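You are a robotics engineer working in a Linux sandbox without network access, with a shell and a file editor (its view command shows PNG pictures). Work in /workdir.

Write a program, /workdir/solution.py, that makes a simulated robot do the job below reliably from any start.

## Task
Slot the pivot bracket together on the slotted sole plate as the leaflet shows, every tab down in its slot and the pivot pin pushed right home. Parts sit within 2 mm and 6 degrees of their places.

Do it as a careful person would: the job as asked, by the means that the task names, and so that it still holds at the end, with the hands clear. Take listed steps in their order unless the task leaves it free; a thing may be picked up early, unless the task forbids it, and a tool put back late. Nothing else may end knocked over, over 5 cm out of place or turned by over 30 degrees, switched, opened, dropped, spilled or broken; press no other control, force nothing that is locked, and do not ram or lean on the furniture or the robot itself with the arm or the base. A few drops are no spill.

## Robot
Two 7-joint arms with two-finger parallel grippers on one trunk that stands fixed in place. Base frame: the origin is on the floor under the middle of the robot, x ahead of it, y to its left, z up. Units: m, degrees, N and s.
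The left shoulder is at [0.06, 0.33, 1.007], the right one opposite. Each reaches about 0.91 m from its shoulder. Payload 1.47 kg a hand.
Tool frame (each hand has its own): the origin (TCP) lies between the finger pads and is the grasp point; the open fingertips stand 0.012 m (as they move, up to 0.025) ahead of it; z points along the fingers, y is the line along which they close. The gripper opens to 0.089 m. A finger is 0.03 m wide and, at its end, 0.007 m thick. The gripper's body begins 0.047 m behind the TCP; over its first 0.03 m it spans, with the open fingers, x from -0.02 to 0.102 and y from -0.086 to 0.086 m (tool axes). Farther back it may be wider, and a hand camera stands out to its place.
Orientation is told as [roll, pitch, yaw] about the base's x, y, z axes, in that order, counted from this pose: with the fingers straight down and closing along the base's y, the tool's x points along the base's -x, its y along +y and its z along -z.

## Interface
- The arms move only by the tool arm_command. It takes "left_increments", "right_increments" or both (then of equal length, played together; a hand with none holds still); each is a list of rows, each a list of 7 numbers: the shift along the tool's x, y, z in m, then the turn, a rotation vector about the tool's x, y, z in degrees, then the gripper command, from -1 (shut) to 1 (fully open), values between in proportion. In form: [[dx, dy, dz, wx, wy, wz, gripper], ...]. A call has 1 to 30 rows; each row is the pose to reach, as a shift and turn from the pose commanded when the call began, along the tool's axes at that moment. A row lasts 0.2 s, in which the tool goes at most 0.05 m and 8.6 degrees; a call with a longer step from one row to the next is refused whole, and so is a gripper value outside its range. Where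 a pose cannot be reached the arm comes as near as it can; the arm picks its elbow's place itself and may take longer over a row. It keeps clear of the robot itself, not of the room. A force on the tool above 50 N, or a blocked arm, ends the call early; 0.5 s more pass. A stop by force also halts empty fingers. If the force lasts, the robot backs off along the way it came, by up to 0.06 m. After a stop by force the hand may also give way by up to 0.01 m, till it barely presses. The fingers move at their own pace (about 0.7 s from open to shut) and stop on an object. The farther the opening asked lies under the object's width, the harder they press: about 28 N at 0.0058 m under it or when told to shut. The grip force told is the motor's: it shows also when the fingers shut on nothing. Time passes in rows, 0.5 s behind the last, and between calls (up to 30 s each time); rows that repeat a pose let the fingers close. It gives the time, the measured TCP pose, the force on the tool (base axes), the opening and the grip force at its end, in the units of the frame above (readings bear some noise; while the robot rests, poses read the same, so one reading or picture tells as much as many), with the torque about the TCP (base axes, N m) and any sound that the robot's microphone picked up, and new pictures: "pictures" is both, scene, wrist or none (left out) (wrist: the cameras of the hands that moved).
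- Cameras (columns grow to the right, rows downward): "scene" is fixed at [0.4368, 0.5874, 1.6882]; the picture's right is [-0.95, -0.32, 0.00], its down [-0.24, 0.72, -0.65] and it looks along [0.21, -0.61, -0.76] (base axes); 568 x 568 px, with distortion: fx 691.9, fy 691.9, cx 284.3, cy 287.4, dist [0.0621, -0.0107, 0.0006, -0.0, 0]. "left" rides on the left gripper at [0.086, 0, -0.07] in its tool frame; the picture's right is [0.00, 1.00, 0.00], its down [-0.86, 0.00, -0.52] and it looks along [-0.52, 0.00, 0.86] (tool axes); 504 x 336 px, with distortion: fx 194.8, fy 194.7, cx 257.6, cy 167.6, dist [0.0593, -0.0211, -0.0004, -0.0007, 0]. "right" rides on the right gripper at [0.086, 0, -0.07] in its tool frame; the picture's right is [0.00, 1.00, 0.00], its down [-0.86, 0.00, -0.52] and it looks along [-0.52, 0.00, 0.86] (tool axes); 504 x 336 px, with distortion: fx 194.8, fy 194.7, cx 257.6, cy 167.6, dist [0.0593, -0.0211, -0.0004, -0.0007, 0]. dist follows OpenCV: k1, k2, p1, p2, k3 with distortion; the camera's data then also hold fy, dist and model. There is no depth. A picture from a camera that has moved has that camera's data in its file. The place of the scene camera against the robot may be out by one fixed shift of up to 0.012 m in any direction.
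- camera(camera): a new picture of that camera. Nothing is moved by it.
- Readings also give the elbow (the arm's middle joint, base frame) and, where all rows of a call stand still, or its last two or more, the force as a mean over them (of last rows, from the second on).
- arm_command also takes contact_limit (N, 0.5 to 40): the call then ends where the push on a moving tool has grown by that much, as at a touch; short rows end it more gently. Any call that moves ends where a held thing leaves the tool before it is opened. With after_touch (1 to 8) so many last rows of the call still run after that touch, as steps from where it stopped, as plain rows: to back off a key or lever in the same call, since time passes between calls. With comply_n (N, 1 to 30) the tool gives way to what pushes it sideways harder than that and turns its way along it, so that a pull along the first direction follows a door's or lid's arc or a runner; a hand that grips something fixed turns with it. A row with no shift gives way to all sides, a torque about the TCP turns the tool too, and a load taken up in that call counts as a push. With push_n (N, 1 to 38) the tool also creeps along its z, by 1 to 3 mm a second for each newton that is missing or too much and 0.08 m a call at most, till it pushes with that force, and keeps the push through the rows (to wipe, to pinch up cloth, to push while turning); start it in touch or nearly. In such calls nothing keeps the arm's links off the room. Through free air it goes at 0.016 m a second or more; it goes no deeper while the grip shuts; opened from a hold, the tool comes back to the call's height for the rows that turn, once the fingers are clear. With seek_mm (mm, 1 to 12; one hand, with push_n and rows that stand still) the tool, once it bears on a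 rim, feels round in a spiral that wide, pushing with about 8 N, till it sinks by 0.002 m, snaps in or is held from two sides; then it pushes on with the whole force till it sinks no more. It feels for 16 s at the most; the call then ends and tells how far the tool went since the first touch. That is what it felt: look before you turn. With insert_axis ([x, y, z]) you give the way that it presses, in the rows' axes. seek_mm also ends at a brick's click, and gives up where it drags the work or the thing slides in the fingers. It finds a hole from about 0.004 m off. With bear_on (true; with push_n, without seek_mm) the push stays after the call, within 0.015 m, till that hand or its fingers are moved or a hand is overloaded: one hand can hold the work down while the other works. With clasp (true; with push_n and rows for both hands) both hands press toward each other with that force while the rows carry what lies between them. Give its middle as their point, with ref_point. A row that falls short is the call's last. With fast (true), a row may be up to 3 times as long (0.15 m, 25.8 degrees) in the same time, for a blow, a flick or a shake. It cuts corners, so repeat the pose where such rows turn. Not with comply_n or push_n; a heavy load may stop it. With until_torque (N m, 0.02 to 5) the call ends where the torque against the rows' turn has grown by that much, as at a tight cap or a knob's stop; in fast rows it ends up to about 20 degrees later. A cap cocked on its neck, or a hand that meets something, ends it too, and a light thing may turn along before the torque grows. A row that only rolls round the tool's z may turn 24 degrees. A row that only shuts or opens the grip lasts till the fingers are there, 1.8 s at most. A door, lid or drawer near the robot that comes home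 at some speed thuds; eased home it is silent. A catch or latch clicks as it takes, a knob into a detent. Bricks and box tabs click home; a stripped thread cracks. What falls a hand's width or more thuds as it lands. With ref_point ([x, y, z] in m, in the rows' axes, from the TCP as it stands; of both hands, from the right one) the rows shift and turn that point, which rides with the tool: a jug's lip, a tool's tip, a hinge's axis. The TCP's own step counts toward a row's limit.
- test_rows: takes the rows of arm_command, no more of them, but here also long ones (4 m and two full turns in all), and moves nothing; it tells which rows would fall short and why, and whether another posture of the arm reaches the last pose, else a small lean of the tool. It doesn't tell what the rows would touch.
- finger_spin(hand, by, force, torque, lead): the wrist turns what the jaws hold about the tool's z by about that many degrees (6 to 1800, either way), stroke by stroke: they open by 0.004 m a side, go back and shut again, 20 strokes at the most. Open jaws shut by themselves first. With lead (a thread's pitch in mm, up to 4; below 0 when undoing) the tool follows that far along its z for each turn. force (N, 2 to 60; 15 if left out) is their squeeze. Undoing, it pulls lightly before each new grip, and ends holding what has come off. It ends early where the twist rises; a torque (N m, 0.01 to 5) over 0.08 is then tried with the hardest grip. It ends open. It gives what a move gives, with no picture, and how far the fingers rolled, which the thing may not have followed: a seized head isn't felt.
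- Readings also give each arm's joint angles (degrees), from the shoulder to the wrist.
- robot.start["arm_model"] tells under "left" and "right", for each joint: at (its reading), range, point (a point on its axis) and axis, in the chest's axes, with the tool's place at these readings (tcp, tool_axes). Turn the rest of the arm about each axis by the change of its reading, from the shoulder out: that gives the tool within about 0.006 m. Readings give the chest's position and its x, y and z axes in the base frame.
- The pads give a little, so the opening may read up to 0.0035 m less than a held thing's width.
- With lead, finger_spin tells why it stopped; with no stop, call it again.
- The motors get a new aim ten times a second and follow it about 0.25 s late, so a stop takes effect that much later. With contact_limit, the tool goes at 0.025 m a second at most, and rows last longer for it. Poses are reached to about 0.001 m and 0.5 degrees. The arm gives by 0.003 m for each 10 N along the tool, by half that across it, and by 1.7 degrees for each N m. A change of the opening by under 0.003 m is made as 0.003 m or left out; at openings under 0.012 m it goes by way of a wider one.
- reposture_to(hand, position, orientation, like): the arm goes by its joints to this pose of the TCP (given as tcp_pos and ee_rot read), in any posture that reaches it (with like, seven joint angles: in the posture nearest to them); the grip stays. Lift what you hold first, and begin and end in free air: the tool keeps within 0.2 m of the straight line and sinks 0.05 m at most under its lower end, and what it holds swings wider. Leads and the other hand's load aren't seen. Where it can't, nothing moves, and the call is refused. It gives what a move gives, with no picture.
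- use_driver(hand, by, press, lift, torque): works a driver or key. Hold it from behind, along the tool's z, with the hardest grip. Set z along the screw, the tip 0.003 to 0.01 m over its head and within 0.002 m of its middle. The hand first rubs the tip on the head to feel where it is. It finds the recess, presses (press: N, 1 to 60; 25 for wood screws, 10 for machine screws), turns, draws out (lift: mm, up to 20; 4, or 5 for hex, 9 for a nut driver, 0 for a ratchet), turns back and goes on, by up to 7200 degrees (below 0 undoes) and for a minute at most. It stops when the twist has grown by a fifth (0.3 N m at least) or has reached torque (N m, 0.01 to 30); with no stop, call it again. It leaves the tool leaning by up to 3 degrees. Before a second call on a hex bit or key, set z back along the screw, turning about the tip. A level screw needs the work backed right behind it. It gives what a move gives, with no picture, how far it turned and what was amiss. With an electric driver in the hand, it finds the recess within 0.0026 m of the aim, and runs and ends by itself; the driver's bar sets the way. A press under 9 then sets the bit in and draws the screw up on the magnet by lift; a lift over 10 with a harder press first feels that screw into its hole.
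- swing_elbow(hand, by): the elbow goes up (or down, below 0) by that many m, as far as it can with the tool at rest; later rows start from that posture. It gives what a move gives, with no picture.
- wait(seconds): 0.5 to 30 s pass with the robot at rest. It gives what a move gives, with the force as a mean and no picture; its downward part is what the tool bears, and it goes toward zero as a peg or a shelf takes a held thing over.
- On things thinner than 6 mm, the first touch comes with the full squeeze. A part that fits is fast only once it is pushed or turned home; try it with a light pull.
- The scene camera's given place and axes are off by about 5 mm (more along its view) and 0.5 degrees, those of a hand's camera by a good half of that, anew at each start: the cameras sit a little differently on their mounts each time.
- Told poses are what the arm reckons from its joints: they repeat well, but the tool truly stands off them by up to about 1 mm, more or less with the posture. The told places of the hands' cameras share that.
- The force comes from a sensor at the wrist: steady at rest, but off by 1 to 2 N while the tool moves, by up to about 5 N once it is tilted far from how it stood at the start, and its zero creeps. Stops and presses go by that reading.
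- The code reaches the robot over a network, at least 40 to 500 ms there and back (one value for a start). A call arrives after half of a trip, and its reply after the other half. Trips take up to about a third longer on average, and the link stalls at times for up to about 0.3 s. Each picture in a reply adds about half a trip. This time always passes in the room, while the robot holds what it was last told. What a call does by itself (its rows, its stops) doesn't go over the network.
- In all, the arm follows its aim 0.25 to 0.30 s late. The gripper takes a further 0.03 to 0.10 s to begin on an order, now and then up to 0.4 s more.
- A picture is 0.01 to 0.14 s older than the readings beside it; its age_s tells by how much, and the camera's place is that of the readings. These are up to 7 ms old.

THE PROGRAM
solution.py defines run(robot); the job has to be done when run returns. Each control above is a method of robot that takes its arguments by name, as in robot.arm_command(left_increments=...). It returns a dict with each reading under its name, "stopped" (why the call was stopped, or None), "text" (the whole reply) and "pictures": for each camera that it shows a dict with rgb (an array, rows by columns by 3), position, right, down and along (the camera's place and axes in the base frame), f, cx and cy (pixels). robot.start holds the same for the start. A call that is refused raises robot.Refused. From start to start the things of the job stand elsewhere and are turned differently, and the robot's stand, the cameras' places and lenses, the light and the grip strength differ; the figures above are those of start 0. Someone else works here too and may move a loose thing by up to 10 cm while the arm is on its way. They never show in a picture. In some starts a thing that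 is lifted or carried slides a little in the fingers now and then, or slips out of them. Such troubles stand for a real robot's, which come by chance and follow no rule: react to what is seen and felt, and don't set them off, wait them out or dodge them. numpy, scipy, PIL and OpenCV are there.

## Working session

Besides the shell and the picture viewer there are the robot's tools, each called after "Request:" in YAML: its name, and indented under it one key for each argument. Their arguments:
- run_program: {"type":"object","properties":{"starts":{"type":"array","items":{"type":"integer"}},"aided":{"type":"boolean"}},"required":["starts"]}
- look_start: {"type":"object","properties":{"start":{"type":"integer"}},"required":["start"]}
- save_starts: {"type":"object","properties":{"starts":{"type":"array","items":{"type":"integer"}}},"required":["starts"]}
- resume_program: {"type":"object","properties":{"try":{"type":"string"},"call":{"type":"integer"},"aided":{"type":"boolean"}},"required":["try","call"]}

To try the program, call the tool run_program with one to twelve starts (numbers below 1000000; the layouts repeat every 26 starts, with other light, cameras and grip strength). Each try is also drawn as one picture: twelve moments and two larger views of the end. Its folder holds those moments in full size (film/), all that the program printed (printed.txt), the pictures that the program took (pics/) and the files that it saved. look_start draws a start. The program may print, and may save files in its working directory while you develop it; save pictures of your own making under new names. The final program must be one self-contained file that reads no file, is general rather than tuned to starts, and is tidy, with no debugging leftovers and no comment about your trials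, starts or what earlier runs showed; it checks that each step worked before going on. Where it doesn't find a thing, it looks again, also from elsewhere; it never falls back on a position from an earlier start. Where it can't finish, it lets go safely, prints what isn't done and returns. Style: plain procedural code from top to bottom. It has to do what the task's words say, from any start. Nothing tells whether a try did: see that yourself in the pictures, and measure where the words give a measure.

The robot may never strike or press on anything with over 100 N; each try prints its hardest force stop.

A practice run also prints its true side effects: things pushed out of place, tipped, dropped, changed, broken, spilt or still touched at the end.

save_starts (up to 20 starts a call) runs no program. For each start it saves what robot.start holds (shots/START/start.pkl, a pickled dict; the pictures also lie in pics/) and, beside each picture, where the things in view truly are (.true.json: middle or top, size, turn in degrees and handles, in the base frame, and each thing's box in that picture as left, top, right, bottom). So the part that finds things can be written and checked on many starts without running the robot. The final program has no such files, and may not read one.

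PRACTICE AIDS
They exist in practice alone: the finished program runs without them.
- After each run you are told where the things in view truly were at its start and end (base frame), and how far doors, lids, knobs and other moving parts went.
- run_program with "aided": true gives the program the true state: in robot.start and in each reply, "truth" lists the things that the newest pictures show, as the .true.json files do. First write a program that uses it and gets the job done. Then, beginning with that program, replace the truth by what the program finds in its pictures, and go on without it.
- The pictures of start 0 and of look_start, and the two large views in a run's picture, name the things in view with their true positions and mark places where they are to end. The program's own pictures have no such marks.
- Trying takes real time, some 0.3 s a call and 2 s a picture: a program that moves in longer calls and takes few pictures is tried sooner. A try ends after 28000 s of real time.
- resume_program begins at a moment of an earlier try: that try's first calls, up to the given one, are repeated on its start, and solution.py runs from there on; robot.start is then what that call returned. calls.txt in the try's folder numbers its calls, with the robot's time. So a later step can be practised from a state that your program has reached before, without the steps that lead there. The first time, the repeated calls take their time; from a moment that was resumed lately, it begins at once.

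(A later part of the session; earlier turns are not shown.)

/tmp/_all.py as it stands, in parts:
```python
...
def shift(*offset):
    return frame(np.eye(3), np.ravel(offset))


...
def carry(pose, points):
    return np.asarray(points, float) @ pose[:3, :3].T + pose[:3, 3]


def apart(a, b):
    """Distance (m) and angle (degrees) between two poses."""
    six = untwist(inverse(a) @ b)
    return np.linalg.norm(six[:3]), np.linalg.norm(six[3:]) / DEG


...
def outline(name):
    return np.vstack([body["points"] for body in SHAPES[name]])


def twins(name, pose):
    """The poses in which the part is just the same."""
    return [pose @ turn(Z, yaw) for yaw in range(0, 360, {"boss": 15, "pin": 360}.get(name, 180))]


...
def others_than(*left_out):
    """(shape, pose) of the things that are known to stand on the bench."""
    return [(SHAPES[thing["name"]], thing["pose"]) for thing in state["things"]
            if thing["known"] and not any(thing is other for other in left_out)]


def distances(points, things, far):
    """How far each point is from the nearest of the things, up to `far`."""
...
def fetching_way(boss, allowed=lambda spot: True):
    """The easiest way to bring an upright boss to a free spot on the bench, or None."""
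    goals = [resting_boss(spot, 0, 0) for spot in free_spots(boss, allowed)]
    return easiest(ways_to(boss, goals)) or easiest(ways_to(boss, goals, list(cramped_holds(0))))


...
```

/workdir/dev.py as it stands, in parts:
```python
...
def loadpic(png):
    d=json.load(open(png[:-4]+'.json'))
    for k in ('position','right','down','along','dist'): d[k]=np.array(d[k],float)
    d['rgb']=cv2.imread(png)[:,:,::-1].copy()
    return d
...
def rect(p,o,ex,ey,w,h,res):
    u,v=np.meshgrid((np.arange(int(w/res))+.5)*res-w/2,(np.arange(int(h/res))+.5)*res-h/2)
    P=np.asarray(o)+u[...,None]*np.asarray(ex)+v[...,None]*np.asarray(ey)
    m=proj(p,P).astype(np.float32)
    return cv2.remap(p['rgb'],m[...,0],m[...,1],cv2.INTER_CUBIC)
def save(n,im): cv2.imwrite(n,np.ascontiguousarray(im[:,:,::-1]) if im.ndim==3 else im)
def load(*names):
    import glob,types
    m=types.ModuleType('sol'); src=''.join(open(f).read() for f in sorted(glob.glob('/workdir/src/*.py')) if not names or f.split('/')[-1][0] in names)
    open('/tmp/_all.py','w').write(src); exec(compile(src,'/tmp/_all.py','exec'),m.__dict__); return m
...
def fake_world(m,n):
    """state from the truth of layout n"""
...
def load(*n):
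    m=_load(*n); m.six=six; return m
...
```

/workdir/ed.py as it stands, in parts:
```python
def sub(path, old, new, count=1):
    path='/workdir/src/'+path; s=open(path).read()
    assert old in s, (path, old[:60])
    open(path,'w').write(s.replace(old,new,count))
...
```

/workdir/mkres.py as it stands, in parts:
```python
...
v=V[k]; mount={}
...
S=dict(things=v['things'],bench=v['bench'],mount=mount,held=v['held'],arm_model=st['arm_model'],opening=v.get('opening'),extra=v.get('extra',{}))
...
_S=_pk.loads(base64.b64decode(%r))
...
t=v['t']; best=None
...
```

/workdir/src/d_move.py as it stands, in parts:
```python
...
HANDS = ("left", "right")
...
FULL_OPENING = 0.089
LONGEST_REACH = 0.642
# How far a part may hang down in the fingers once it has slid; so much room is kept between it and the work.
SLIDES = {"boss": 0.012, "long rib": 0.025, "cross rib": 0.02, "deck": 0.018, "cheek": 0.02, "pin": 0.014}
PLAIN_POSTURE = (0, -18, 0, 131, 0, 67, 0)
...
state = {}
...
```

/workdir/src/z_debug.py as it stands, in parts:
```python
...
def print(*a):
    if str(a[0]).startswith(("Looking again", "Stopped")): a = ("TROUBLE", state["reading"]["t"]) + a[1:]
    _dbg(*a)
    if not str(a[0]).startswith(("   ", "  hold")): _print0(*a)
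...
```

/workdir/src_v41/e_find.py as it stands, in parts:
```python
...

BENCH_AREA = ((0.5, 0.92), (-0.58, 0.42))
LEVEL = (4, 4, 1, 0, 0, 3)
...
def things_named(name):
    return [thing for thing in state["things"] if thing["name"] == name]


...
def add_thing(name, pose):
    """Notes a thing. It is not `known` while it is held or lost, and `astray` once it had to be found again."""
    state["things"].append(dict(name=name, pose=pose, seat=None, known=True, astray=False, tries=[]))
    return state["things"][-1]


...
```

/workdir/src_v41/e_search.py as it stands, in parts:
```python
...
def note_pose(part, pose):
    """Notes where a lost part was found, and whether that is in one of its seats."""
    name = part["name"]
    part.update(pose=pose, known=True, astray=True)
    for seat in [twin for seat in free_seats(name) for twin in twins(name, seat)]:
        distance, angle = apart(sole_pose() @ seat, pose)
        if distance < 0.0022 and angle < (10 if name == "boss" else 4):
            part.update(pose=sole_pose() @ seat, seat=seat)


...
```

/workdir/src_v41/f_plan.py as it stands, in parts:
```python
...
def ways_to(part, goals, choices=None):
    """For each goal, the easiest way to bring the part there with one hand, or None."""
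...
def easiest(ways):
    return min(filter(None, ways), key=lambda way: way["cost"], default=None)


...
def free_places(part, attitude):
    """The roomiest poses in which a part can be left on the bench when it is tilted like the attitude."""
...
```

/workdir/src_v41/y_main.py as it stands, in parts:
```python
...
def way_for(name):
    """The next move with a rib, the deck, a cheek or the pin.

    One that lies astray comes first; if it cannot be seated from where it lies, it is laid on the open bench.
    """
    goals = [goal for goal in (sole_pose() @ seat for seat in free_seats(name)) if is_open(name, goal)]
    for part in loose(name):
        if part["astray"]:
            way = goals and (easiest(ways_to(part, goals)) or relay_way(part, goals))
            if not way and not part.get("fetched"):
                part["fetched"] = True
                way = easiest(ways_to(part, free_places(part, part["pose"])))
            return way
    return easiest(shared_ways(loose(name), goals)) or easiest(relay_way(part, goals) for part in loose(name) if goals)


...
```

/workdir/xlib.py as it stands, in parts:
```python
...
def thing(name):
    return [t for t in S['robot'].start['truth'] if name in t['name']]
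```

```bash
cd /workdir && cat src/b_shapes.py dev.py t10.py res.py
```

```text
# ---------------------------------------------------------------- shapes of the kit
# A solid is an outline (mm) drawn out along a third axis; a shape is a list of solids.

LYING = np.eye(3)
STANDING = np.array([X, Z, -Y]).T
END_ON = np.array([Y, Z, X]).T
CELL = 0.25


def arc(x, y, radius, start=0, end=360):
    steps = max(3, int(abs(end - start) / 15))
    angles = np.linspace(start, end, steps + 1)[:steps + (end - start != 360)] * DEG
    return list(zip(x + radius * np.cos(angles), y + radius * np.sin(angles)))


def oblong(x, y, length, width, corner=0):
    a, b = length / 2 - corner, width / 2 - corner
    corners = [(x + a, y + b), (x - a, y + b), (x - a, y - b), (x + a, y - b)]
    if not corner:
        return corners
    return [p for k, c in enumerate(corners) for p in arc(*c, corner, 90 * k, 90 * k + 90)]


def mirrored(half):
    return half + [(-u, v) for u, v in half[::-1]]


def solid(loops, low, high, axes=LYING, round_=None, faces=(0, 1)):
    """Samples a solid's edges and draws its section, for fitting, sight lines and clearances."""
    loops = [np.array(loop, float) for loop in loops]
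    points, tangents = [], []
    for loop in loops:
        steps = np.roll(loop, -1, 0) - loop
        ways = unit(steps)
        for start, step, way, before in zip(loop, steps, ways, np.roll(ways, 1, 0)):
            length = np.linalg.norm(step)
            sharp = way @ before < 0.8
            if sharp and high - low > 3:
                for share in (0.3, 0.5, 0.7):
                    points.append([*start, low + share * (high - low)])
                    tangents.append(Z)
            if sharp and length < 3:
                continue
            count = max(1, round(length / (2.5 if length < 40 else 4)))
            for share, face in itertools.product((np.arange(count) + 0.5) / count, faces):
                points.append([*(start + share * step), (low, high)[face]])
                tangents.append([*way, 0])
    corner = loops[0].min(0) - 1
    size = np.ceil((loops[0].max(0) + 1 - corner) / CELL).astype(int)
    section = np.zeros(size[::-1], np.uint8)
    for k, loop in enumerate(loops):
        cv2.fillPoly(section, [np.round((loop - corner) / CELL * 16).astype(np.int32)], int(k == 0), shift=4)
    return dict(place=frame(axes), corner=corner, section=cv2.erode(section, np.ones((3, 3), np.uint8)) > 0,
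                distance=cv2.distanceTransform(1 - section, cv2.DIST_L2, 5) * CELL,
                low=np.r_[loops[0].min(0), low], high=np.r_[loops[0].max(0), high], round=round_,
                points=np.array(points) @ axes.T * MM, tangents=np.array(tangents) @ axes.T)


def cylinder(radius, low, high, axes=LYING, bore=0, faces=(0, 1)):
    loops = [arc(0, 0, radius)] + ([arc(0, 0, bore)] if bore else [])
    return solid(loops, low, high, axes, radius, faces)


def block(x, y, z):
    """A box from its three ranges (mm)."""
    return solid([oblong(np.mean(x), np.mean(y), x[1] - x[0], y[1] - y[0])], *z, faces=(1,))


def moved(shape, pose):
    return [dict(body, place=pose @ body["place"], points=carry(pose, body["points"]),
                 tangents=body["tangents"] @ pose[:3, :3].T) for body in shape]


def at_mm(x, y, z, yaw=0):
    return flat_pose(x * MM, y * MM, z * MM, yaw)


FOUR = [(1, 1), (-1, 1), (-1, -1), (1, -1)]
CHEEK_SLOTS = [oblong(20 * s, 0, 5.5, 30.5) for s in (1, -1)]
SHAPES = {
    "sole": [solid([oblong(0, 0, 220, 140, 6)] + CHEEK_SLOTS
                   + [arc(92 * a, 52 * b, 7.8) for a, b in FOUR]
                   + [oblong(36 * a, 22 * b, 20.5, 5.5) for a, b in FOUR]
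                   + [oblong(60 * a, 44 * b, 5.5, 16.5) for a, b in FOUR], -6, 0, faces=(1,))],
    "boss": [cylinder(12, 0, 15, bore=4.5), cylinder(7.5, -5, 0, bore=4.5, faces=(0,))],
    "long rib": [solid([mirrored([(26, 0), (26, -3.5), (27.5, -5), (44.5, -5), (46, -3.5), (46, 0), (80, 0),
                                  (80, 40), (64.3, 40), (62.8, 38.5), (62.8, 19.7), (57.2, 19.7),
                                  (57.2, 38.5), (55.7, 40), (48, 40), (48, 43.5), (46.5, 45), (33.5, 45),
                                  (32, 43.5), (32, 40)])], -2.5, 2.5, STANDING)],
    "cross rib": [solid([mirrored([(17.7, 0), (19.2, 1.5), (19.2, 20.3), (24.8, 20.3), (24.8, 1.5), (26.3, 0),
                                   (36, 0), (36, -3.5), (37.5, -5), (50.5, -5), (52, -3.5), (52, 0), (58, 0),
                                   (58, 10), (32, 40)])], -2.5, 2.5, STANDING)],
    "deck": [solid([oblong(0, 0, 150, 60, 4)] + CHEEK_SLOTS
                   + [oblong(40 * a, 22 * b, 16.5, 5.5) for a, b in FOUR], 0, 6)],
    "cheek": [solid([[(-26, 0), (-15, 0), (-15, -48.5), (-13.5, -50), (13.5, -50), (15, -48.5), (15, 0), (26, 0)]
                     + arc(0, 30, 26, 0, 180), arc(0, 30, 8.4)], -2.5, 2.5, STANDING)],
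    "pin": [cylinder(8, -65, 0, END_ON, faces=(0,)), cylinder(12, 0, 23.5, END_ON)],
    "rib rack": [block((-65, 65), y, (0, 20)) for y in ((-95, -78), (-72, -28), (-22, 22), (28, 72), (78, 95))],
    "cheek rack": [block((-75, 75), y, (0, 28)) for y in ((-22, -3), (3, 22))],
    "deck stand": [block((-60, 60), (-17, 17), (-22, 0))],
    "pin cradle": [block(x, y, (-24, 2)) for x in ((-62, -54), (-12, -4)) for y in ((-13, -9), (9, 13))],
}
PIN_PLAN = [solid([[(-66, -8), (0, -8), (0, -12), (24, -12), (24, 12), (0, 12), (0, 8), (-66, 8)]], -1, 0, faces=(1,))]

# Height of each thing's origin over the bench as it is laid out, and what belongs with it there.
STANDS = {"sole": 0.006, "boss": 0.005, "deck": 0.022, "pin": 0.024, "rib rack": 0, "cheek rack": 0}
WITH_IT = {"rib rack": [("cross rib", at_mm(0, -75, 11)), ("cross rib", at_mm(0, -25, 11)),
                        ("long rib", at_mm(0, 25, 11)), ("long rib", at_mm(0, 75, 11))],
           "cheek rack": [("cheek", at_mm(-43, 0, 56)), ("cheek", at_mm(43, 0, 56))],
           "deck": [("deck stand", at_mm(0, 0, 0))], "pin": [("pin cradle", at_mm(0, 0, 0))]}

# Where the parts go, in the frame of the sole plate's top face, in the leaflet's order.
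SEATS = {"boss": [at_mm(92 * a, 52 * b, 0) for a, b in FOUR],
         "long rib": [at_mm(0, 22, 0), at_mm(0, -22, 0)],
         "cross rib": [at_mm(60, 0, 0, 90), at_mm(-60, 0, 0, 90)],
         "deck": [at_mm(0, 0, 40)],
         "cheek": [at_mm(20, 0, 46, 90), at_mm(-20, 0, 46, 90)],
         "pin": [at_mm(22.5, 0, 76), at_mm(-22.5, 0, 76, 180)]}
NEEDED = {"boss": 4, "long rib": 2, "cross rib": 2, "deck": 1, "cheek": 2, "pin": 1}
# Each part's centre of mass in its own frame.
MIDDLES = {name: np.array(point) * MM for name, point in (
    ("sole", (0, 0, -3)), ("boss", (0, 0, 7.5)), ("long rib", (0, 0, 19)), ("cross rib", (0, 0, 18)),
    ("deck", (0, 0, 3)), ("cheek", (0, 0, 6)), ("pin", (-13, 0, 0)))}
# A boss comes to rest upright, on the edges of spigot and flange, on its side or upside down.
BOSS_TILTS = np.array([0, 42, 90, 180])


def outline(name):
    return np.vstack([body["points"] for body in SHAPES[name]])


def twins(name, pose):
    """The poses in which the part is just the same."""
    return [pose @ turn(Z, yaw) for yaw in range(0, 360, {"boss": 15, "pin": 360}.get(name, 180))]


def resting(name, spot, attitude):
    """The pose of a part that is turned like the attitude and rests on this spot."""
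    pose = frame(attitude[:3, :3]) @ shift(-MIDDLES[name])
    return shift(spot - carry(pose, outline(name))[:, 2].min() * Z) @ pose


def resting_boss(spot, yaw, tilt):
    """The pose of a boss that rests on this spot with its top tilted toward the yaw."""
    return resting("boss", spot, turn(Z, yaw) @ turn(Y, tilt))

import numpy as np, cv2, json, pickle
def loadpic(png):
    d=json.load(open(png[:-4]+'.json'))
    for k in ('position','right','down','along','dist'): d[k]=np.array(d[k],float)
    d['rgb']=cv2.imread(png)[:,:,::-1].copy()
    return d
def KR(p):
    K=np.array([[p['f'],0,p['cx']],[0,p.get('fy',p['f']),p['cy']],[0,0,1]])
    R=np.array([p['right'],p['down'],p['along']],float)
    u,_,vt=np.linalg.svd(R)
    return K,u@vt
def proj(p,P):
    K,R=KR(p); P=np.asarray(P,float); sh=P.shape[:-1]
    Q=(P.reshape(-1,3)-p['position'])@R.T
    x,y=Q[:,0]/Q[:,2],Q[:,1]/Q[:,2]; k1,k2,p1,p2,k3=p['dist']; r2=x*x+y*y
    g=1+k1*r2+k2*r2*r2+k3*r2**3
    xd=x*g+2*p1*x*y+p2*(r2+2*x*x); yd=y*g+p1*(r2+2*y*y)+2*p2*x*y
    return np.stack([K[0,0]*xd+K[0,2],K[1,1]*yd+K[1,2]],-1).reshape(sh+(2,))
def rays(p,uv):
    K,R=KR(p)
    n=cv2.undistortPointsIter(np.asarray(uv,float).reshape(-1,1,2),K,p['dist'],None,None,(3,50,1e-10)).reshape(-1,2)
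    d=np.c_[n,np.ones(len(n))]@R
    return d/np.linalg.norm(d,axis=1)[:,None]
def onz(p,uv,z):
    d=rays(p,uv); return p['position']+d*((z-p['position'][2])/d[:,2])[:,None]
def rect(p,o,ex,ey,w,h,res):
    u,v=np.meshgrid((np.arange(int(w/res))+.5)*res-w/2,(np.arange(int(h/res))+.5)*res-h/2)
    P=np.asarray(o)+u[...,None]*np.asarray(ex)+v[...,None]*np.asarray(ey)
    m=proj(p,P).astype(np.float32)
    return cv2.remap(p['rgb'],m[...,0],m[...,1],cv2.INTER_CUBIC)
def save(n,im): cv2.imwrite(n,np.ascontiguousarray(im[:,:,::-1]) if im.ndim==3 else im)
def load(*names):
    import glob,types
    m=types.ModuleType('sol'); src=''.join(open(f).read() for f in sorted(glob.glob('/workdir/src/*.py')) if not names or f.split('/')[-1][0] in names)
    open('/tmp/_all.py','w').write(src); exec(compile(src,'/tmp/_all.py','exec'),m.__dict__); return m
def overlay(m,view,things,k=3,mask=False,others=()):
    im=view['rgb'].astype(np.uint8).copy()
    if mask: im[~view['free']]=im[~view['free']]//2+np.array([0,0,100],np.uint8)
    im=cv2.resize(im,None,fx=k,fy=k,interpolation=cv2.INTER_CUBIC)
    for i,(shape,pose) in enumerate(things):
        P,T=m.visible_edges(view,shape,pose,[t for j,t in enumerate(things) if j!=i]+list(others))
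        if len(P):
            for u,v in m.project(view,m.carry(pose,P))[0]: cv2.circle(im,(int(((u+.5)*k-.5)*16),int(((v+.5)*k-.5)*16)),16,(0,255,0),-1,cv2.LINE_AA,4)
    return im
np.set_printoptions(precision=2,suppress=True,linewidth=170)
def views_of(m,run):
    out=[]
    with open(f'/workdir/runs/{run}/views.pkl','rb') as f:
        while True:
            try: d=pickle.load(f)
            except EOFError: break
            d['rgb']=d['rgb'].astype(np.float32); d['tone']=16*np.sqrt(d['rgb']+12); d['free']=np.ones(d['rgb'].shape[:2],bool); m.mask_lumps(d,d['tool'],m.gripper_lumps(d['gap'])[:7]); out.append(d)
    return out
class Fake:
    def __init__(s,n): s.start=pickle.load(open(f'/workdir/shots/{n%26}/start.pkl','rb'))
def truth(n): return json.load(open(f'/workdir/shots/{n%26}/pics/000_scene.true.json'))['things']

def fake_world(m,n):
    """state from the truth of layout n"""
    m.begin(Fake(n)); T=truth(n); S=m.state
    g=lambda nm:[t for t in T if t['name']==nm]
    t=g('slotted sole plate')[0]; m.add_thing('sole',m.flat_pose(*t['centre'][:2],0.746,t['yaw']))
    d=g('narrow deck plate')[0]; o=d['centre'][1]+0.29
    for name,pose in (('rib rack',m.flat_pose(.685,.195+o,.74,-90)),('deck',m.flat_pose(.67,-.29+o,.762,-90)),('cheek rack',m.flat_pose(.765,-.29+o,.74,-90)),('pin',m.flat_pose(.584,-.312+o,.764,-90))):
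        m.add_thing(name,pose)
        for p,pl in m.WITH_IT[name]: m.add_thing(p,pose@pl)
    for t in g('threaded weld boss'): m.add_thing('boss',m.flat_pose(*t['centre'][:2],0.745,0))
    S['far_fence']=max(.82,*(t['pose'][0,3]+.03 for t in S['things'])); S['side_fence']=min(t['pose'][1,3]-(0.19 if t['name']=='deck' else 0.07) for t in S['things'])
    return o
CENTRE={'boss':(0,0,5),'long rib':(0,0,20),'cross rib':(0,0,17.5),'deck':(0,0,3),'cheek':(0,0,3),'pin':(-20.75,0,0),'sole':(0,0,-3)}
def true_near(v,name,p):
    c=[t for t in v['truth'] or [] if name in t['name'] and 'stop' not in t['name']]
    return min(c,key=lambda t:np.linalg.norm(np.array(t['centre'])-p)) if c else None
def held_errors(m,V):
    for k,v in enumerate(V):
        for h,(n,q) in v['held'].items():
            if h!=v['hand']: continue
            P=v['tool']@q; c=m.carry(P,np.array(CENTRE[n])*1e-3); t=true_near(v,n,c)
            S=[x for x in v['things'] if x['name']=='sole'][0]['pose']; cs=m.carry(S,np.array(CENTRE['sole'])*1e-3); ts=true_near(v,'sole',cs)
            if t: print(k,round(v['t']),n,h,'true-est',(np.array(t['centre'])-c)@P[:3,:3]*1e3,'tilt',t.get('tilt'),'| sole',(np.array(ts['centre'])-cs)*1e3 if ts else None)
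def six(a,b):
    from scipy.spatial.transform import Rotation as R
    p=np.linalg.inv(a)@b; return np.round(np.r_[p[:3,3]*1e3,R.from_matrix(p[:3,:3]).as_rotvec(degrees=True)],2)
_load=load
def load(*n):
    m=_load(*n); m.six=six; return m
def restore(m,run,k=-1):
    V=views_of(m,run); v=V[k]; m.begin(Fake(int(run.split('start')[1]))); S=m.state
    S['things']=[dict(t,tries=[]) for t in v['things']]; S['bench']=v['bench']; S.update({a:b for a,b in v['extra'].items() if a!='grip'})
    return V
"""offline: play the whole plan on true layouts"""
from dev import *
import time,sys
m=load(*"abcdefghy")
m.print=lambda *a:None
for n in map(int,sys.argv[1:]):
    fake_world(m,n); S=m.state; out=[]
    def carry_out(w):
        p=w['part']; p['pose']=w['goal']
        on=m.is_on_plate(w['goal'][:3,3])
        if on: p['seat']=m.inverse(m.sole_pose())@w['goal']
        out.append('%s%s%s:%.1f'%(p['name'][:2] ,'' if on else '>','R' if 'meeting' in w else '',w['cost']))
    def slide(route,paths):
        out.append('slide(%.2f %.2f %d)'%(*route[-1][:2,3],m.heading(route[-1]))); m.put_sole(route[-1])
    m.carry_out=carry_out; m.slide_plate=slide; t=time.time()
    while m.still_to_do() and m.next_step(): pass
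    print(n,' '.join(out),'LEFT '+str(m.still_to_do()) if m.still_to_do() else '','%ds'%(time.time()-t),flush=True)
"""summary of runs: python3 res.py 035"""
import sys,glob,re
for f in sorted(glob.glob('runs/%s*/log.txt'%sys.argv[1])):
    L=open(f).read().split('\n')
    print(f[5:-8],'joints',sum('by joints' in l for l in L),'leant',sum('leant' in l for l in L),'checks',sum(l.startswith('   still boss') for l in L)//4,'holds',sum(l.startswith('  hold') for l in L),'retry',[l.split()[1] for l in L if re.match(r'   in .* (left|right) [12] ',l)],'maxstuck',max([int(l.split()[1]) for l in L if l.startswith('      feel')]+[0]),'heard',[l.strip()[9:50] for l in L if '>> heard' in l][:5])
```

```bash
cd /workdir && cp -r src src_v48 && cat ed.py snip.py mkres.py src/z_debug.py && grep -n "side_fence\|PLAY" src/*.py | cut -c1-150
```

```text
def sub(path, old, new, count=1):
    path='/workdir/src/'+path; s=open(path).read()
    assert old in s, (path, old[:60])
    open(path,'w').write(s.replace(old,new,count))
def cut(path, start, end, new):
    path='/workdir/src/'+path; s=open(path).read(); a=s.index(start); b=s.index(end,a+1) if end else len(s)
    open(path,'w').write(s[:a]+new+s[b:])

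# ---- forced drops (development only)
_rng = np.random.default_rng()
DROPS = {}
_carry0 = carry_to
def carry_to(hand, goal, lift):
    part = state["held"][hand][0]; name = part["name"]
    if not DROPS.get(name) or part["astray"]:
        return _carry0(hand, goal, lift)
    DROPS[name] -= 1
    start = raised(tool_pose(hand), lift); legs = carrying_legs(hand, start, goal)
    n = len(legs[0]) + len(legs[-1]); k = int(_rng.integers(n // 6, n - 2))
    move(hand, [start, legs[0][0]], step=0.01)
    leg = legs[0]
    if k >= len(leg):
        move(hand, leg[2:-1:2] + leg[-1:], step=0.018); k -= len(leg); leg = legs[-1]; move(hand, leg[:1], step=0.01)
    k = max(0, min(k, len(leg) - 3))
    move(hand, leg[2:k:2] + leg[k:k + 1], step=0.018)
    part["pose"] = held_pose(hand); del state["held"][hand]
    state["opening"][hand] = min(FULL_OPENING, finger_gap(hand) + 0.045)
    follow(hand, leg[k + 1:k + 4] + [leg[min(k + 3, len(leg) - 1)]] * 2)
    _dbg("   DROP", name, np.round(part["pose"][:3, 3], 3), state["reading"].get("heard"))
    raise RuntimeError("forced drop of " + name)
_begin1 = begin
def begin(robot):
    _begin1(robot); DROPS.clear()
    DROPS[str(_rng.choice(["long rib", "cross rib"]))] = 1
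    DROPS[str(_rng.choice(["deck", "cheek", "pin"]))] = 1
"""usage: mkres.py RUN LOOK snippet.py  -> solution.py that restores the state of that look and runs snippet's run2()"""
import sys,pickle,base64,os,numpy as np
run,k=sys.argv[1],int(sys.argv[2])
V=[]
with open(f'/workdir/runs/{run}/views.pkl','rb') as f:
    while True:
        try: V.append(pickle.load(f))
        except EOFError: break
v=V[k]; mount={}
for w in V[:k+1]: mount[w['hand']]=np.linalg.inv(w['tool'])@w['pose']
for w in V[16:]: mount[w['hand']]=np.linalg.inv(w['tool'])@w['pose']
n=int(run.split('start')[1])
st=pickle.load(open(f'/workdir/shots/{n%26}/start.pkl','rb'))
S=dict(things=v['things'],bench=v['bench'],mount=mount,held=v['held'],arm_model=st['arm_model'],opening=v.get('opening'),extra=v.get('extra',{}))
os.system('sh /workdir/build.sh')
open('/workdir/solution.py','a').write('''
import base64
_S=_pk.loads(base64.b64decode(%r))
def run(robot):
    robot.start.setdefault("arm_model", _S["arm_model"]); robot.start.setdefault("chest position", [0,0,1.007])
    for h in HANDS:
        if h+"_tcp_pos" not in robot.start: robot.start.update(robot.wait(seconds=0.5))
    begin(robot)
    state.update(things=[dict(t, tries=[]) for t in _S["things"]], bench=_S["bench"], mount=_S["mount"], **_S["extra"])
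    for h in HANDS: state["opening"][h] = _S["opening"][h] if _S["opening"] else finger_gap(h)
    for h,(n,q) in _S["held"].items():
        c=[t for t in things_named(n) if t["seat"] is None]
        state["held"][h]=(next((t for t in c if t.get("in hand")), c[0]),q); state["opening"][h]=0
    run2()
'''%base64.b64encode(pickle.dumps(S))+open(sys.argv[3]).read())
t=v['t']; best=None
for line in open(f'/workdir/runs/{run}/calls.txt'):
    p=line.split()
    if 'camera' in line and p and p[0].rstrip(':.').isdigit():
        print(line.strip()[:90]) if any(abs(float(x)-t)<2.5 for x in __import__('re').findall(r'\d+\.\d+',line)[:1]) else None

# ---- development only
import pickle as _pk, time as _tm
_LOG = []
_send0, _look0 = send, look
_print0 = print
_F = []
def _dbg(*a):
    if not _F: _F.append(open("log.txt", "w"))
    _print0(*a, file=_F[0], flush=True)
def print(*a):
    if str(a[0]).startswith(("Looking again", "Stopped")): a = ("TROUBLE", state["reading"]["t"]) + a[1:]
    _dbg(*a)
    if not str(a[0]).startswith(("   ", "  hold")): _print0(*a)
def six(a, b):
    return np.round(untwist(inverse(a) @ b) / [MM, MM, MM, DEG, DEG, DEG], 2)
np.set_printoptions(suppress=True, linewidth=200)
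def send(paths, **o):
    aim = 1 if __import__("sys")._getframe(2).f_code.co_name == "nudge" else None
    try: r = _send0(paths, **o)
    except RuntimeError:
        _dbg("      LOST", state["reading"]["t"], state["reading"]["stopped"], state["reading"].get("heard"), [(p["name"], np.round(held_pose(h)[:3, 3], 3)) for h, (p, q) in state["held"].items()]); raise
    R = state["reading"]
    for h, p in paths.items() if aim is None or r else ():
        e = (tool_pose(h)[:3, 3] - p[-1][:3, 3]) * 1e3
        _dbg("      %6.1f %s n%d %s e%s a%.1f F%s T%s w%.1f q7 %d el%.2f s%.3f q6 %d %s %s %s" % (R["t"], h[0], len(p), np.round(p[-1][:3, 3], 3), np.round(e, 1), apart(tool_pose(h), p[-1])[1], R[h + "_force"], R[h + "_torque"], R[h + "_gripper_width"] * 1e3,
              R[h + "_joint angles"][6], R[h + "_elbow"][1], stretch(h, p[-1]), R[h + "_joint angles"][5], "pred %d %.2f" % (lambda b, e: (b, e[1]))(*wrist_and_elbow(h, within_reach(h, p[-1]))), {k: v for k, v in o.items() if k in ("contact_limit", "push_n", "seek_mm", "comply_n")} or "", (r or "")[:150]))
    for k in R:
        if not k.startswith(("left_", "right_", "chest")) and k not in ("t", "text", "stopped", "pictures", "truth") and "joints allow" not in k + str(R[k]) and "so far" not in k: _dbg("         >>", k, str(R[k])[:300])
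    return r
def look(hand):
    v = _look0(hand)
    d = {k: v[k] for k in ("pose", "tool", "hand", "f", "c", "dist")}
    d.update(rgb=v["rgb"].astype(np.uint8), t=state["reading"]["t"], gap=finger_gap(hand), bench=state["bench"], things=[dict(t, **{"in hand": any(t is p for p, _ in state["held"].values())}) for t in state["things"]],
             opening=dict(state["opening"]), held={h: (p["name"], q) for h, (p, q) in state["held"].items()}, truth=_TRUTH[0],
             extra={k: (dict(state[k]) if k == "grip" else state[k]) for k in ("grip", "far_fence", "side_fence", "plate_near")})
    _dbg("      look #%d %s" % (len(_LOG), hand)); _LOG.append(0)
    with open("views.pkl", "ab") as f: _pk.dump(d, f)
    return v
_TRUTH = [None]
_begin0 = begin
def begin(robot):
    _begin0(robot)
    cam = robot.camera
    def camera(**k):
        r = cam(**k); _TRUTH[0] = r.get("truth"); return r
    try: robot.camera = camera
    except Exception as e: _dbg("no wrap", e)
_send1 = send
def send(paths, **o):
    before = {h: (state["reading"][h + "_joint angles"], tool_pose(h)) for h in paths}
    r = _send1(paths, **o)
    if __import__("sys")._getframe(1).f_code.co_name != "nudge":
        with open("moves.pkl", "ab") as f:
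            for h, p in paths.items(): _pk.dump(dict(hand=h, q0=before[h][0], t0=before[h][1], poses=p, q1=state["reading"][h + "_joint angles"], t1=tool_pose(h), elbow=state["reading"][h + "_elbow"], stopped=r, t=state["reading"]["t"]), f)
    return r
src/d_move.py:19:                 bench=0.74, side_fence=-0.43, far_fence=0.82, plate_near=False, work_in_doubt=False,
src/d_move.py:131:    cramped = stretch(hand, tools[0]) < 0.3 or min(elbow[1] for elbow in elbows) < state["side_fence"] + 0.085
src/d_move.py:180:    limit = min(state["side_fence"] + 0.068, state["reading"][hand + "_elbow"][1] - 0.005)
src/d_move.py:258:    return min(ahead.min(), points[:, 1].min() - state["side_fence"])
src/d_move.py:337:    return strays.max() < 0.08 and elbows[:, 1].min() > state["side_fence"] + 0.085 and np.all((track > low) & (track < high))
src/d_move.py:396:                                  and wrist_and_elbow(hand, tool)[1][1] > state["side_fence"] + 0.08
src/e_find.py:216:    state["side_fence"] = min(thing["pose"][1, 3] - (0.19 if thing["name"] == "deck" else 0.07) for thing in state["things"])
src/e_search.py:136:    spots = [np.array([x, y, level]) for x in (0.6, 0.78) for y in np.arange(state["side_fence"] + 0.12, 0.36, 0.2)]
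src/f_plan.py:5:PLAY = 0.012    # by which the fingers stand wider than the part that they come to or leave
src/f_plan.py:98:            best = min(best, (costs[k] + room_cost(tools[k], hold["width"] + PLAY, things), k))
src/f_plan.py:144:    giver, taker = (carry(hold["tool"], hand_points(hold["width"] + PLAY)) for hold in (give, take))
src/f_plan.py:185:                        clearance(carry(meeting @ hold["tool"], hand_points(hold["width"] + PLAY)), things) > 0.025
src/f_plan.py:198:    return list(itertools.islice((spot for spot in spots if allowed(spot) and spot[1] > state["side_fence"] + 0.12
src/g_handle.py:20:    set_fingers({hand: hold["width"] + PLAY})
src/g_handle.py:57:    set_fingers({hand: min(finger_gap(hand) + PLAY, FULL_OPENING)})
src/z_debug.py:36:             extra={k: (dict(state[k]) if k == "grip" else state[k]) for k in ("grip", "far_fence", "side_fence", "plate_near")})
```

```bash
cd /workdir && cat > q.py <<'EOF'
from ed import *
sub('d_move.py','side_fence=-0.43','side_fence=-0.47')
sub('d_move.py','''LONGEST_REACH = 0.642
''','''LONGEST_REACH = 0.642
ELBOW_ROOM = 0.125    # between the middle of the elbow and the wall beside the kit
''')
sub('d_move.py','for elbow in elbows) < state["side_fence"] + 0.085','for elbow in elbows) < state["side_fence"] + ELBOW_ROOM')
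sub('d_move.py','min(state["side_fence"] + 0.068,','min(state["side_fence"] + ELBOW_ROOM - 0.017,')
sub('d_move.py','''    return strays.max() < 0.08 and elbows[:, 1].min() > state["side_fence"] + 0.085 and np.all((track > low) & (track < high))''',
'''    off_wall = elbows[:, 1].min() > state["side_fence"] + ELBOW_ROOM
    return strays.max() < 0.08 and off_wall and np.all((track > low) & (track < high))''')
sub('d_move.py','> state["side_fence"] + 0.08\n','> state["side_fence"] + ELBOW_ROOM - 0.005\n')
sub('e_find.py','''min(thing["pose"][1, 3] - (0.19 if thing["name"] == "deck" else 0.07) for thing in state["things"])''','''things_named("cheek rack")[0]["pose"][1, 3] - 0.23''')
sub('e_find.py','BENCH_AREA = ((0.5, 0.92), (-0.58, 0.42))','BENCH_AREA = ((0.5, 0.92), (-0.62, 0.42))')
sub('e_search.py','state["side_fence"] + 0.12','state["side_fence"] + 0.16')
sub('f_plan.py','state["side_fence"] + 0.12','state["side_fence"] + 0.16')
sub('e_find.py','dict(name=name, pose=pose, seat=None,','dict(name=name, pose=pose, laid_out=pose, seat=None,')
sub('e_search.py','''    """Notes where a lost part was found, and whether that is in one of its seats."""
    name = part["name"]
    part.update(pose=pose, known=True, astray=True)
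''','''    """Notes where a lost part was found, and whether that is in its rack or in one of its seats."""
    name = part["name"]
    part.update(pose=pose, known=True, astray=True)
    for place in twins(name, part["laid_out"]) if name != "boss" else ():
        distance, angle = apart(place, pose)
        if distance < 0.003 and angle < 5:
            part["pose"] = place
''')
sub('y_main.py','''                way = easiest(ways_to(part, free_places(part, part["pose"])))
            return way
''','''                way = easiest(ways_to(part, free_places(part, part["pose"])))
            if way:
                return way
''')
s=open('dev.py').read()
s=s.replace("S['side_fence']=min(t['pose'][1,3]-(0.19 if t['name']=='deck' else 0.07) for t in S['things'])","S['side_fence']=-.29+o-.23")
s=s.replace("S['things']=[dict(t,tries=[]) for t in v['things']]; S['bench']=v['bench']; S.update({a:b for a,b in v['extra'].items() if a!='grip'})","S['things']=[dict({'laid_out':t['pose']@m.shift(0,0,1)},**dict(t,tries=[])) for t in v['things']]; S['bench']=v['bench']; S.update({a:b for a,b in v['extra'].items() if a!='grip'}); S['side_fence']=min([t['pose'][1,3]-.23 for t in S['things'] if t['name']=='cheek rack']+[0])")
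open('dev.py','w').write(s)
s=open('mkres.py').read()
s=s.replace('things=[dict(t, tries=[]) for t in _S["things"]]','things=[dict({"laid_out": t["pose"] @ shift(0, 0, 1)}, **dict(t, tries=[])) for t in _S["things"]]')
s=s.replace('''    for h in HANDS: state["opening"][h] = _S''','''    state["side_fence"] = things_named("cheek rack")[0]["pose"][1, 3] - 0.23
    for h in HANDS: state["opening"][h] = _S''')
open('mkres.py','w').write(s)
EOF
python3 q.py && sh build.sh && ls runs | tail -30 | tr '\n' ' '; ls runs/041_start145; grep -h "weld boss" runs/041_start145/printed.txt | head -3
```

```text
036_start114 036_start115 037_start116 037_start117 037_start118 037_start119 037_start122 037_start125 037_start130 037_start131 038_start125 039_start116 040_start116 041_start132 041_start133 041_start136 041_start142 041_start143 041_start144 041_start145 041_start148 041_start149 041_start151 042_start143 043_start143 044_start143 045_start143 046_start143 047_start143 048_start143 calls.txt
film
film.png
log.txt
moves.pkl
pics
printed.txt
solution.py
views.pkl
```

```bash
cd /workdir && cat > q.py <<'EOF'
import pickle,glob,numpy as np,json
for f in sorted(glob.glob('runs/*/views.pkl')):
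    run=f.split('/')[1]
    if int(run[:3])<20: continue
    n=int(run.split('start')[1])
    T=json.load(open(f'/workdir/shots/{n%26}/pics/000_scene.true.json'))['things']
    B=np.array([t['centre'] for t in T if 'boss' in t['name']]); S=[t for t in T if 'sole' in t['name']][0]; D=[t for t in T if 'deck plate' in t['name']][0]
    seen=[]; touched=False
    with open(f,'rb') as h:
        while True:
            try: v=pickle.load(h)
            except EOFError: break
            if v.get('held'): break
            for t in v.get('truth') or []:
                if 'boss' in t['name']:
                    c=np.array(t['centre']); d=np.linalg.norm(B[:,:2]-c[:2],axis=1)
                    if d.min()>0.012 and abs(c[2]-0.75)<0.003 and all(np.linalg.norm(c-s)>0.005 for s in seen):
                        seen.append(c); print(run,'t',round(v['t']),np.round(c[:2],3),'dists',np.round(np.sort(d),3),'deck y',round(D['centre'][1],2))
EOF
timeout 550 python3 q.py
```

```text
022_start3 t 127 [0.54  0.129] dists [0.079 0.165 0.291 0.33 ] deck y -0.29
022_start3 t 137 [0.556 0.102] dists [0.048 0.135 0.27  0.302] deck y -0.29
022_start3 t 342 [0.533 0.137] dists [0.089 0.174 0.3   0.339] deck y -0.29
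023_start3 t 134 [0.55  0.129] dists [0.075 0.163 0.282 0.33 ] deck y -0.29
023_start3 t 186 [0.55  0.189] dists [0.134 0.223 0.304 0.39 ] deck y -0.29
023_start5 t 157 [ 0.535 -0.028] dists [0.06  0.107 0.292 0.321] deck y -0.24
024_start0 t 166 [ 0.55  -0.055] dists [0.062 0.064 0.11  0.124] deck y -0.29
024_start1 t 155 [0.55  0.106] dists [0.068 0.184 0.251 0.615] deck y -0.34
024_start13 t 183 [0.549 0.132] dists [0.052 0.161 0.255 0.296] deck y -0.29
024_start14 t 163 [0.57  0.032] dists [0.078 0.106 0.224 0.267] deck y -0.34
024_start4 t 173 [ 0.609 -0.24 ] dists [0.065 0.233 0.281 0.353] deck y -0.34
024_start6 t 165 [ 0.55  -0.165] dists [0.026 0.127 0.201 0.331] deck y -0.29
033_start18 t 162 [ 0.57  -0.157] dists [0.088 0.245 0.302 0.319] deck y -0.29
033_start19 t 140 [ 0.547 -0.125] dists [0.095 0.238 0.315 0.46 ] deck y -0.29
033_start19 t 216 [ 0.689 -0.175] dists [0.111 0.189 0.392 0.437] deck y -0.29
033_start19 t 216 [ 0.543 -0.055] dists [0.032 0.245 0.291 0.409] deck y -0.29
033_start2 t 199 [ 0.73  -0.116] dists [0.052 0.111 0.136 0.487] deck y -0.24
035_start16 t 142 [0.55  0.072] dists [0.046 0.062 0.151 0.356] deck y -0.29
035_start17 t 138 [ 0.55 -0.18] dists [0.05  0.06  0.36  0.491] deck y -0.29
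035_start20 t 120 [ 0.549 -0.169] dists [0.068 0.245 0.258 0.3  ] deck y -0.29
035_start20 t 172 [0.55  0.152] dists [0.064 0.088 0.253 0.388] deck y -0.29
035_start22 t 126 [0.55  0.036] dists [0.032 0.083 0.182 0.368] deck y -0.29
035_start22 t 172 [0.57  0.095] dists [0.09  0.137 0.159 0.386] deck y -0.29
035_start22 t 291 [0.55  0.144] dists [0.138 0.188 0.191 0.433] deck y -0.29
035_start23 t 136 [0.549 0.136] dists [0.055 0.082 0.337 0.354] deck y -0.29
035_start23 t 198 [0.549 0.197] dists [0.116 0.131 0.337 0.398] deck y -0.29
035_start24 t 159 [ 0.677 -0.154] dists [0.068 0.19  0.26  0.46 ] deck y -0.29
035_start24 t 159 [ 0.55 -0.14] dists [0.065 0.129 0.219 0.455] deck y -0.29
035_start25 t 140 [ 0.57  -0.171] dists [0.125 0.179 0.345 0.366] deck y -0.29
035_start45 t 135 [ 0.549 -0.125] dists [0.094 0.237 0.315 0.459] deck y -0.29
035_start45 t 207 [ 0.69  -0.176] dists [0.11  0.191 0.393 0.438] deck y -0.29
036_start104 t 95 [0.625 0.007] dists [0.057 0.069 0.144 0.185] deck y -0.29
036_start104 t 258 [0.589 0.006] dists [0.058 0.06  0.13  0.174] deck y -0.29
036_start104 t 315 [0.569 0.005] dists [0.061 0.069 0.125 0.17 ] deck y -0.29
036_start105 t 159 [ 0.549 -0.234] dists [0.161 0.272 0.351 0.385] deck y -0.34
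036_start107 t 135 [0.549 0.109] dists [0.057 0.144 0.278 0.31 ] deck y -0.29
036_start107 t 194 [0.549 0.17 ] dists [0.116 0.204 0.296 0.371] deck y -0.29
036_start107 t 233 [0.538 0.141] dists [0.09  0.177 0.297 0.343] deck y -0.29
036_start108 t 163 [0.55  0.059] dists [0.049 0.072 0.084 0.294] deck y -0.34
036_start110 t 147 [ 0.549 -0.145] dists [0.017 0.107 0.182 0.311] deck y -0.29
036_start110 t 208 [ 0.568 -0.077] dists [0.045 0.067 0.113 0.244] deck y -0.29
036_start110 t 325 [ 0.553 -0.076] dists [0.039 0.069 0.112 0.242] deck y -0.29
036_start110 t 1020 [ 0.552 -0.059] dists [0.022 0.086 0.096 0.225] deck y -0.29
037_start116 t 155 [ 0.537 -0.166] dists [0.081 0.21  0.368 0.392] deck y -0.29
037_start117 t 169 [0.55  0.132] dists [0.051 0.161 0.254 0.296] deck y -0.29
037_start118 t 156 [0.549 0.033] dists [0.076 0.102 0.227 0.271] deck y -0.34
037_start122 t 174 [ 0.549 -0.156] dists [0.092 0.266 0.318 0.32 ] deck y -0.29
037_start130 t 150 [ 0.569 -0.016] dists [0.054 0.082 0.104 0.149] deck y -0.29
037_start131 t 150 [ 0.549 -0.233] dists [0.16  0.271 0.351 0.384] deck y -0.34
038_start125 t 375 [ 0.737 -0.071] dists [0.095 0.159 0.177 0.199] deck y -0.29
038_start125 t 375 [0.537 0.   ] dists [0.102 0.18  0.304 0.371] deck y -0.29
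038_start125 t 375 [0.719 0.032] dists [0.056 0.123 0.155 0.276] deck y -0.29
038_start125 t 375 [ 0.555 -0.103] dists [0.187 0.234 0.279 0.306] deck y -0.29
039_start116 t 961 [0.706 0.045] dists [0.146 0.16  0.227 0.245] deck y -0.29
039_start116 t 961 [0.607 0.075] dists [0.068 0.155 0.249 0.258] deck y -0.29
039_start116 t 961 [ 0.552 -0.1  ] dists [0.105 0.144 0.324 0.325] deck y -0.29
039_start116 t 961 [ 0.652 -0.131] dists [0.063 0.205 0.253 0.366] deck y -0.29
040_start116 t 1529 [0.706 0.045] dists [0.146 0.16  0.227 0.245] deck y -0.29
040_start116 t 1529 [0.607 0.075] dists [0.068 0.155 0.249 0.258] deck y -0.29
040_start116 t 1529 [ 0.552 -0.1  ] dists [0.105 0.144 0.324 0.325] deck y -0.29
040_start116 t 1529 [ 0.652 -0.131] dists [0.063 0.205 0.253 0.366] deck y -0.29
041_start132 t 191 [ 0.729 -0.116] dists [0.051 0.112 0.135 0.487] deck y -0.24
041_start133 t 149 [0.55  0.129] dists [0.075 0.163 0.282 0.33 ] deck y -0.29
041_start133 t 213 [0.551 0.189] dists [0.134 0.222 0.303 0.39 ] deck y -0.29
041_start136 t 121 [ 0.55  -0.185] dists [0.044 0.147 0.221 0.351] deck y -0.29
041_start136 t 167 [0.55  0.096] dists [0.061 0.07  0.134 0.241] deck y -0.29
041_start143 t 167 [0.55  0.132] dists [0.051 0.161 0.254 0.296] deck y -0.29
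041_start144 t 169 [0.551 0.034] dists [0.077 0.101 0.228 0.271] deck y -0.34
041_start148 t 112 [ 0.575 -0.128] dists [0.059 0.243 0.29  0.315] deck y -0.29
041_start148 t 241 [ 0.57  -0.156] dists [0.087 0.245 0.302 0.318] deck y -0.29
041_start148 t 274 [ 0.54  -0.215] dists [0.151 0.279 0.3   0.377] deck y -0.29
041_start148 t 421 [ 0.555 -0.175] dists [0.109 0.26  0.304 0.337] deck y -0.29
041_start149 t 110 [0.561 0.052] dists [0.084 0.139 0.326 0.371] deck y -0.29
041_start149 t 316 [ 0.717 -0.302] dists [0.026 0.31  0.521 0.553] deck y -0.29
041_start149 t 440 [ 0.717 -0.307] dists [0.03  0.314 0.526 0.558] deck y -0.29
```

```bash
cd /workdir && cat > t16.py <<'EOF'
"""offline: a boss displaced by 5-10 cm: is there a way to fetch it"""
from dev import *
import time,sys
m=load(*"abcdefghy")
m.print=lambda *a:None
rng=np.random.default_rng(int(sys.argv[1]))
tot=bad=0
for n in map(int,sys.argv[2:]):
    o=fake_world(m,n); S=m.state
    for b in m.things_named('boss'):
        p0=b['pose']
        for _ in range(3):
            for _ in range(100):
                a=rng.uniform(0,6.283); p=m.shift(rng.uniform(.05,.1)*np.array([np.cos(a),np.sin(a),0]))@p0
                if .51<p[0,3]<.88 and p[1,3]>-.29+o-.22 and m.distances(m.carry(p,m.outline('boss')),m.others_than(b),.03).min()>.008: break
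            b['pose']=p; t=time.time()
            w=m.fetching_way(b); tot+=1
            if not w:
                bad+=1; print(n,'none',np.round(p[:2,3]-[0,o],3).tolist(),'gap %.0f'%(1e3*m.distances(m.carry(p,m.outline('boss')),m.others_than(b),.05).min()),'o',round(o,2),flush=True)
        b['pose']=p0
print(bad,'of',tot)
EOF
(timeout 560 python3 t16.py 1 0 1 2 3 4 5 6 7 8 9 10 11 12 > v/a.txt &  timeout 560 python3 t16.py 2 13 14 15 16 17 18 19 20 21 22 23 24 25 > v/b.txt; wait); cat v/a.txt v/b.txt; python3 - <<'EOF'
import json,numpy as np
P=[]
for n in range(26):
    T=json.load(open(f'/workdir/shots/{n}/pics/000_scene.true.json'))['things']
    o=[t for t in T if 'deck plate' in t['name']][0]['centre'][1]+.29
    P+=[(t['centre'][0],t['centre'][1]-o) for t in T if 'boss' in t['name']]
P=np.array(P); print(P.min(0),P.max(0),np.sort(P[:,0])[-12:])
EOF
```

```text
2 none [0.849, -0.212] gap 50 o 0.05
5 none [0.866, 0.106] gap 50 o 0.05
5 none [0.872, -0.106] gap 50 o 0.05
7 none [0.854, -0.166] gap 50 o 0.05
7 none [0.864, -0.035] gap 50 o 0.05
5 of 156
13 none [0.873, 0.061] gap 50 o 0.0
15 none [0.862, -0.104] gap 50 o 0.0
16 none [0.869, -0.118] gap 50 o 0.0
16 none [0.872, -0.169] gap 50 o 0.0
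21 none [0.878, -0.145] gap 50 o 0.0
5 of 156
[ 0.516 -0.44 ] [0.878 0.305] [0.827 0.832 0.832 0.839 0.841 0.842 0.851 0.859 0.861 0.866 0.877 0.878]
```

```bash
cd /workdir && python3 - <<'EOF'
import json,numpy as np
for n in (0,2,5,7,10,13,16,21):
    T=json.load(open(f'/workdir/shots/{n}/pics/000_scene.true.json'))['things']
    print(n,[(t['name'][:14],np.round(t['centre'],3).tolist(),np.round(t['size'],2).tolist(),t.get('tilt')) for t in T if 'leaf' in t['name'] or 'bench' in t['name'] or 'table' in t['name']], 'far boss',max(t['centre'][0] for t in T if 'boss' in t['name']))
print(sorted({t['name'] for t in T}))
EOF
```

```text
0 [] far boss 0.612
2 [] far boss 0.803
5 [] far boss 0.823
7 [] far boss 0.816
10 [] far boss 0.877
13 [] far boss 0.804
16 [] far boss 0.823
21 [] far boss 0.839
['blue stop pin', 'long rib', 'narrow deck plate', 'pivot pin', 'round-topped cheek plate', 'sloped cross rib', 'slotted sole plate', 'threaded weld boss']
```

View /workdir/shots/16/pics/000_scene.png

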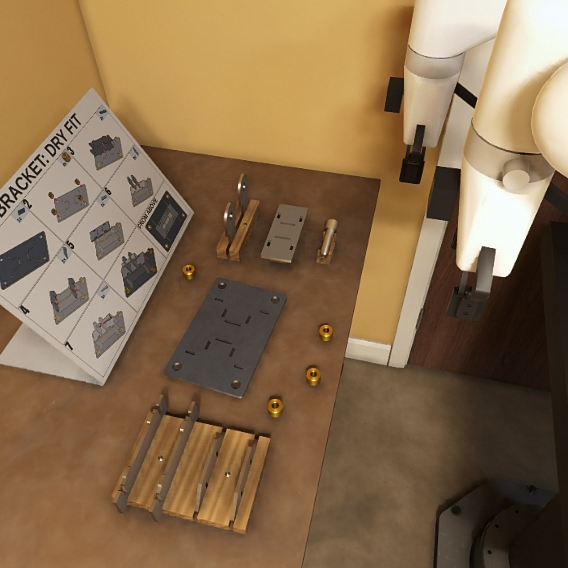

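```bash
cd /workdir && cat > q.py <<'EOF'
from dev import *
ims=[]
for n in (0,2,5,7,10,13,16,21,4,9,19,23):
    p=loadpic(f'/workdir/shots/{n}/pics/000_scene.png')
    im=rect(p,(0.8,-0.1,0.74),(0,-1,0),(-1,0,0),0.9,0.5,0.002).copy()
    for x in (0.85,0.9,0.95):
        v=int((0.8-x+0.25)/0.002); cv2.line(im,(0,v),(450,v),(255,0,0),1)
    cv2.putText(im,str(n),(5,240),0,0.7,(255,255,0),2)
    ims.append(im)
save('v/a.png',np.vstack([np.hstack(ims[i:i+3]) for i in range(0,12,3)]))
EOF
python3 q.py
```

```text
(no output)
```

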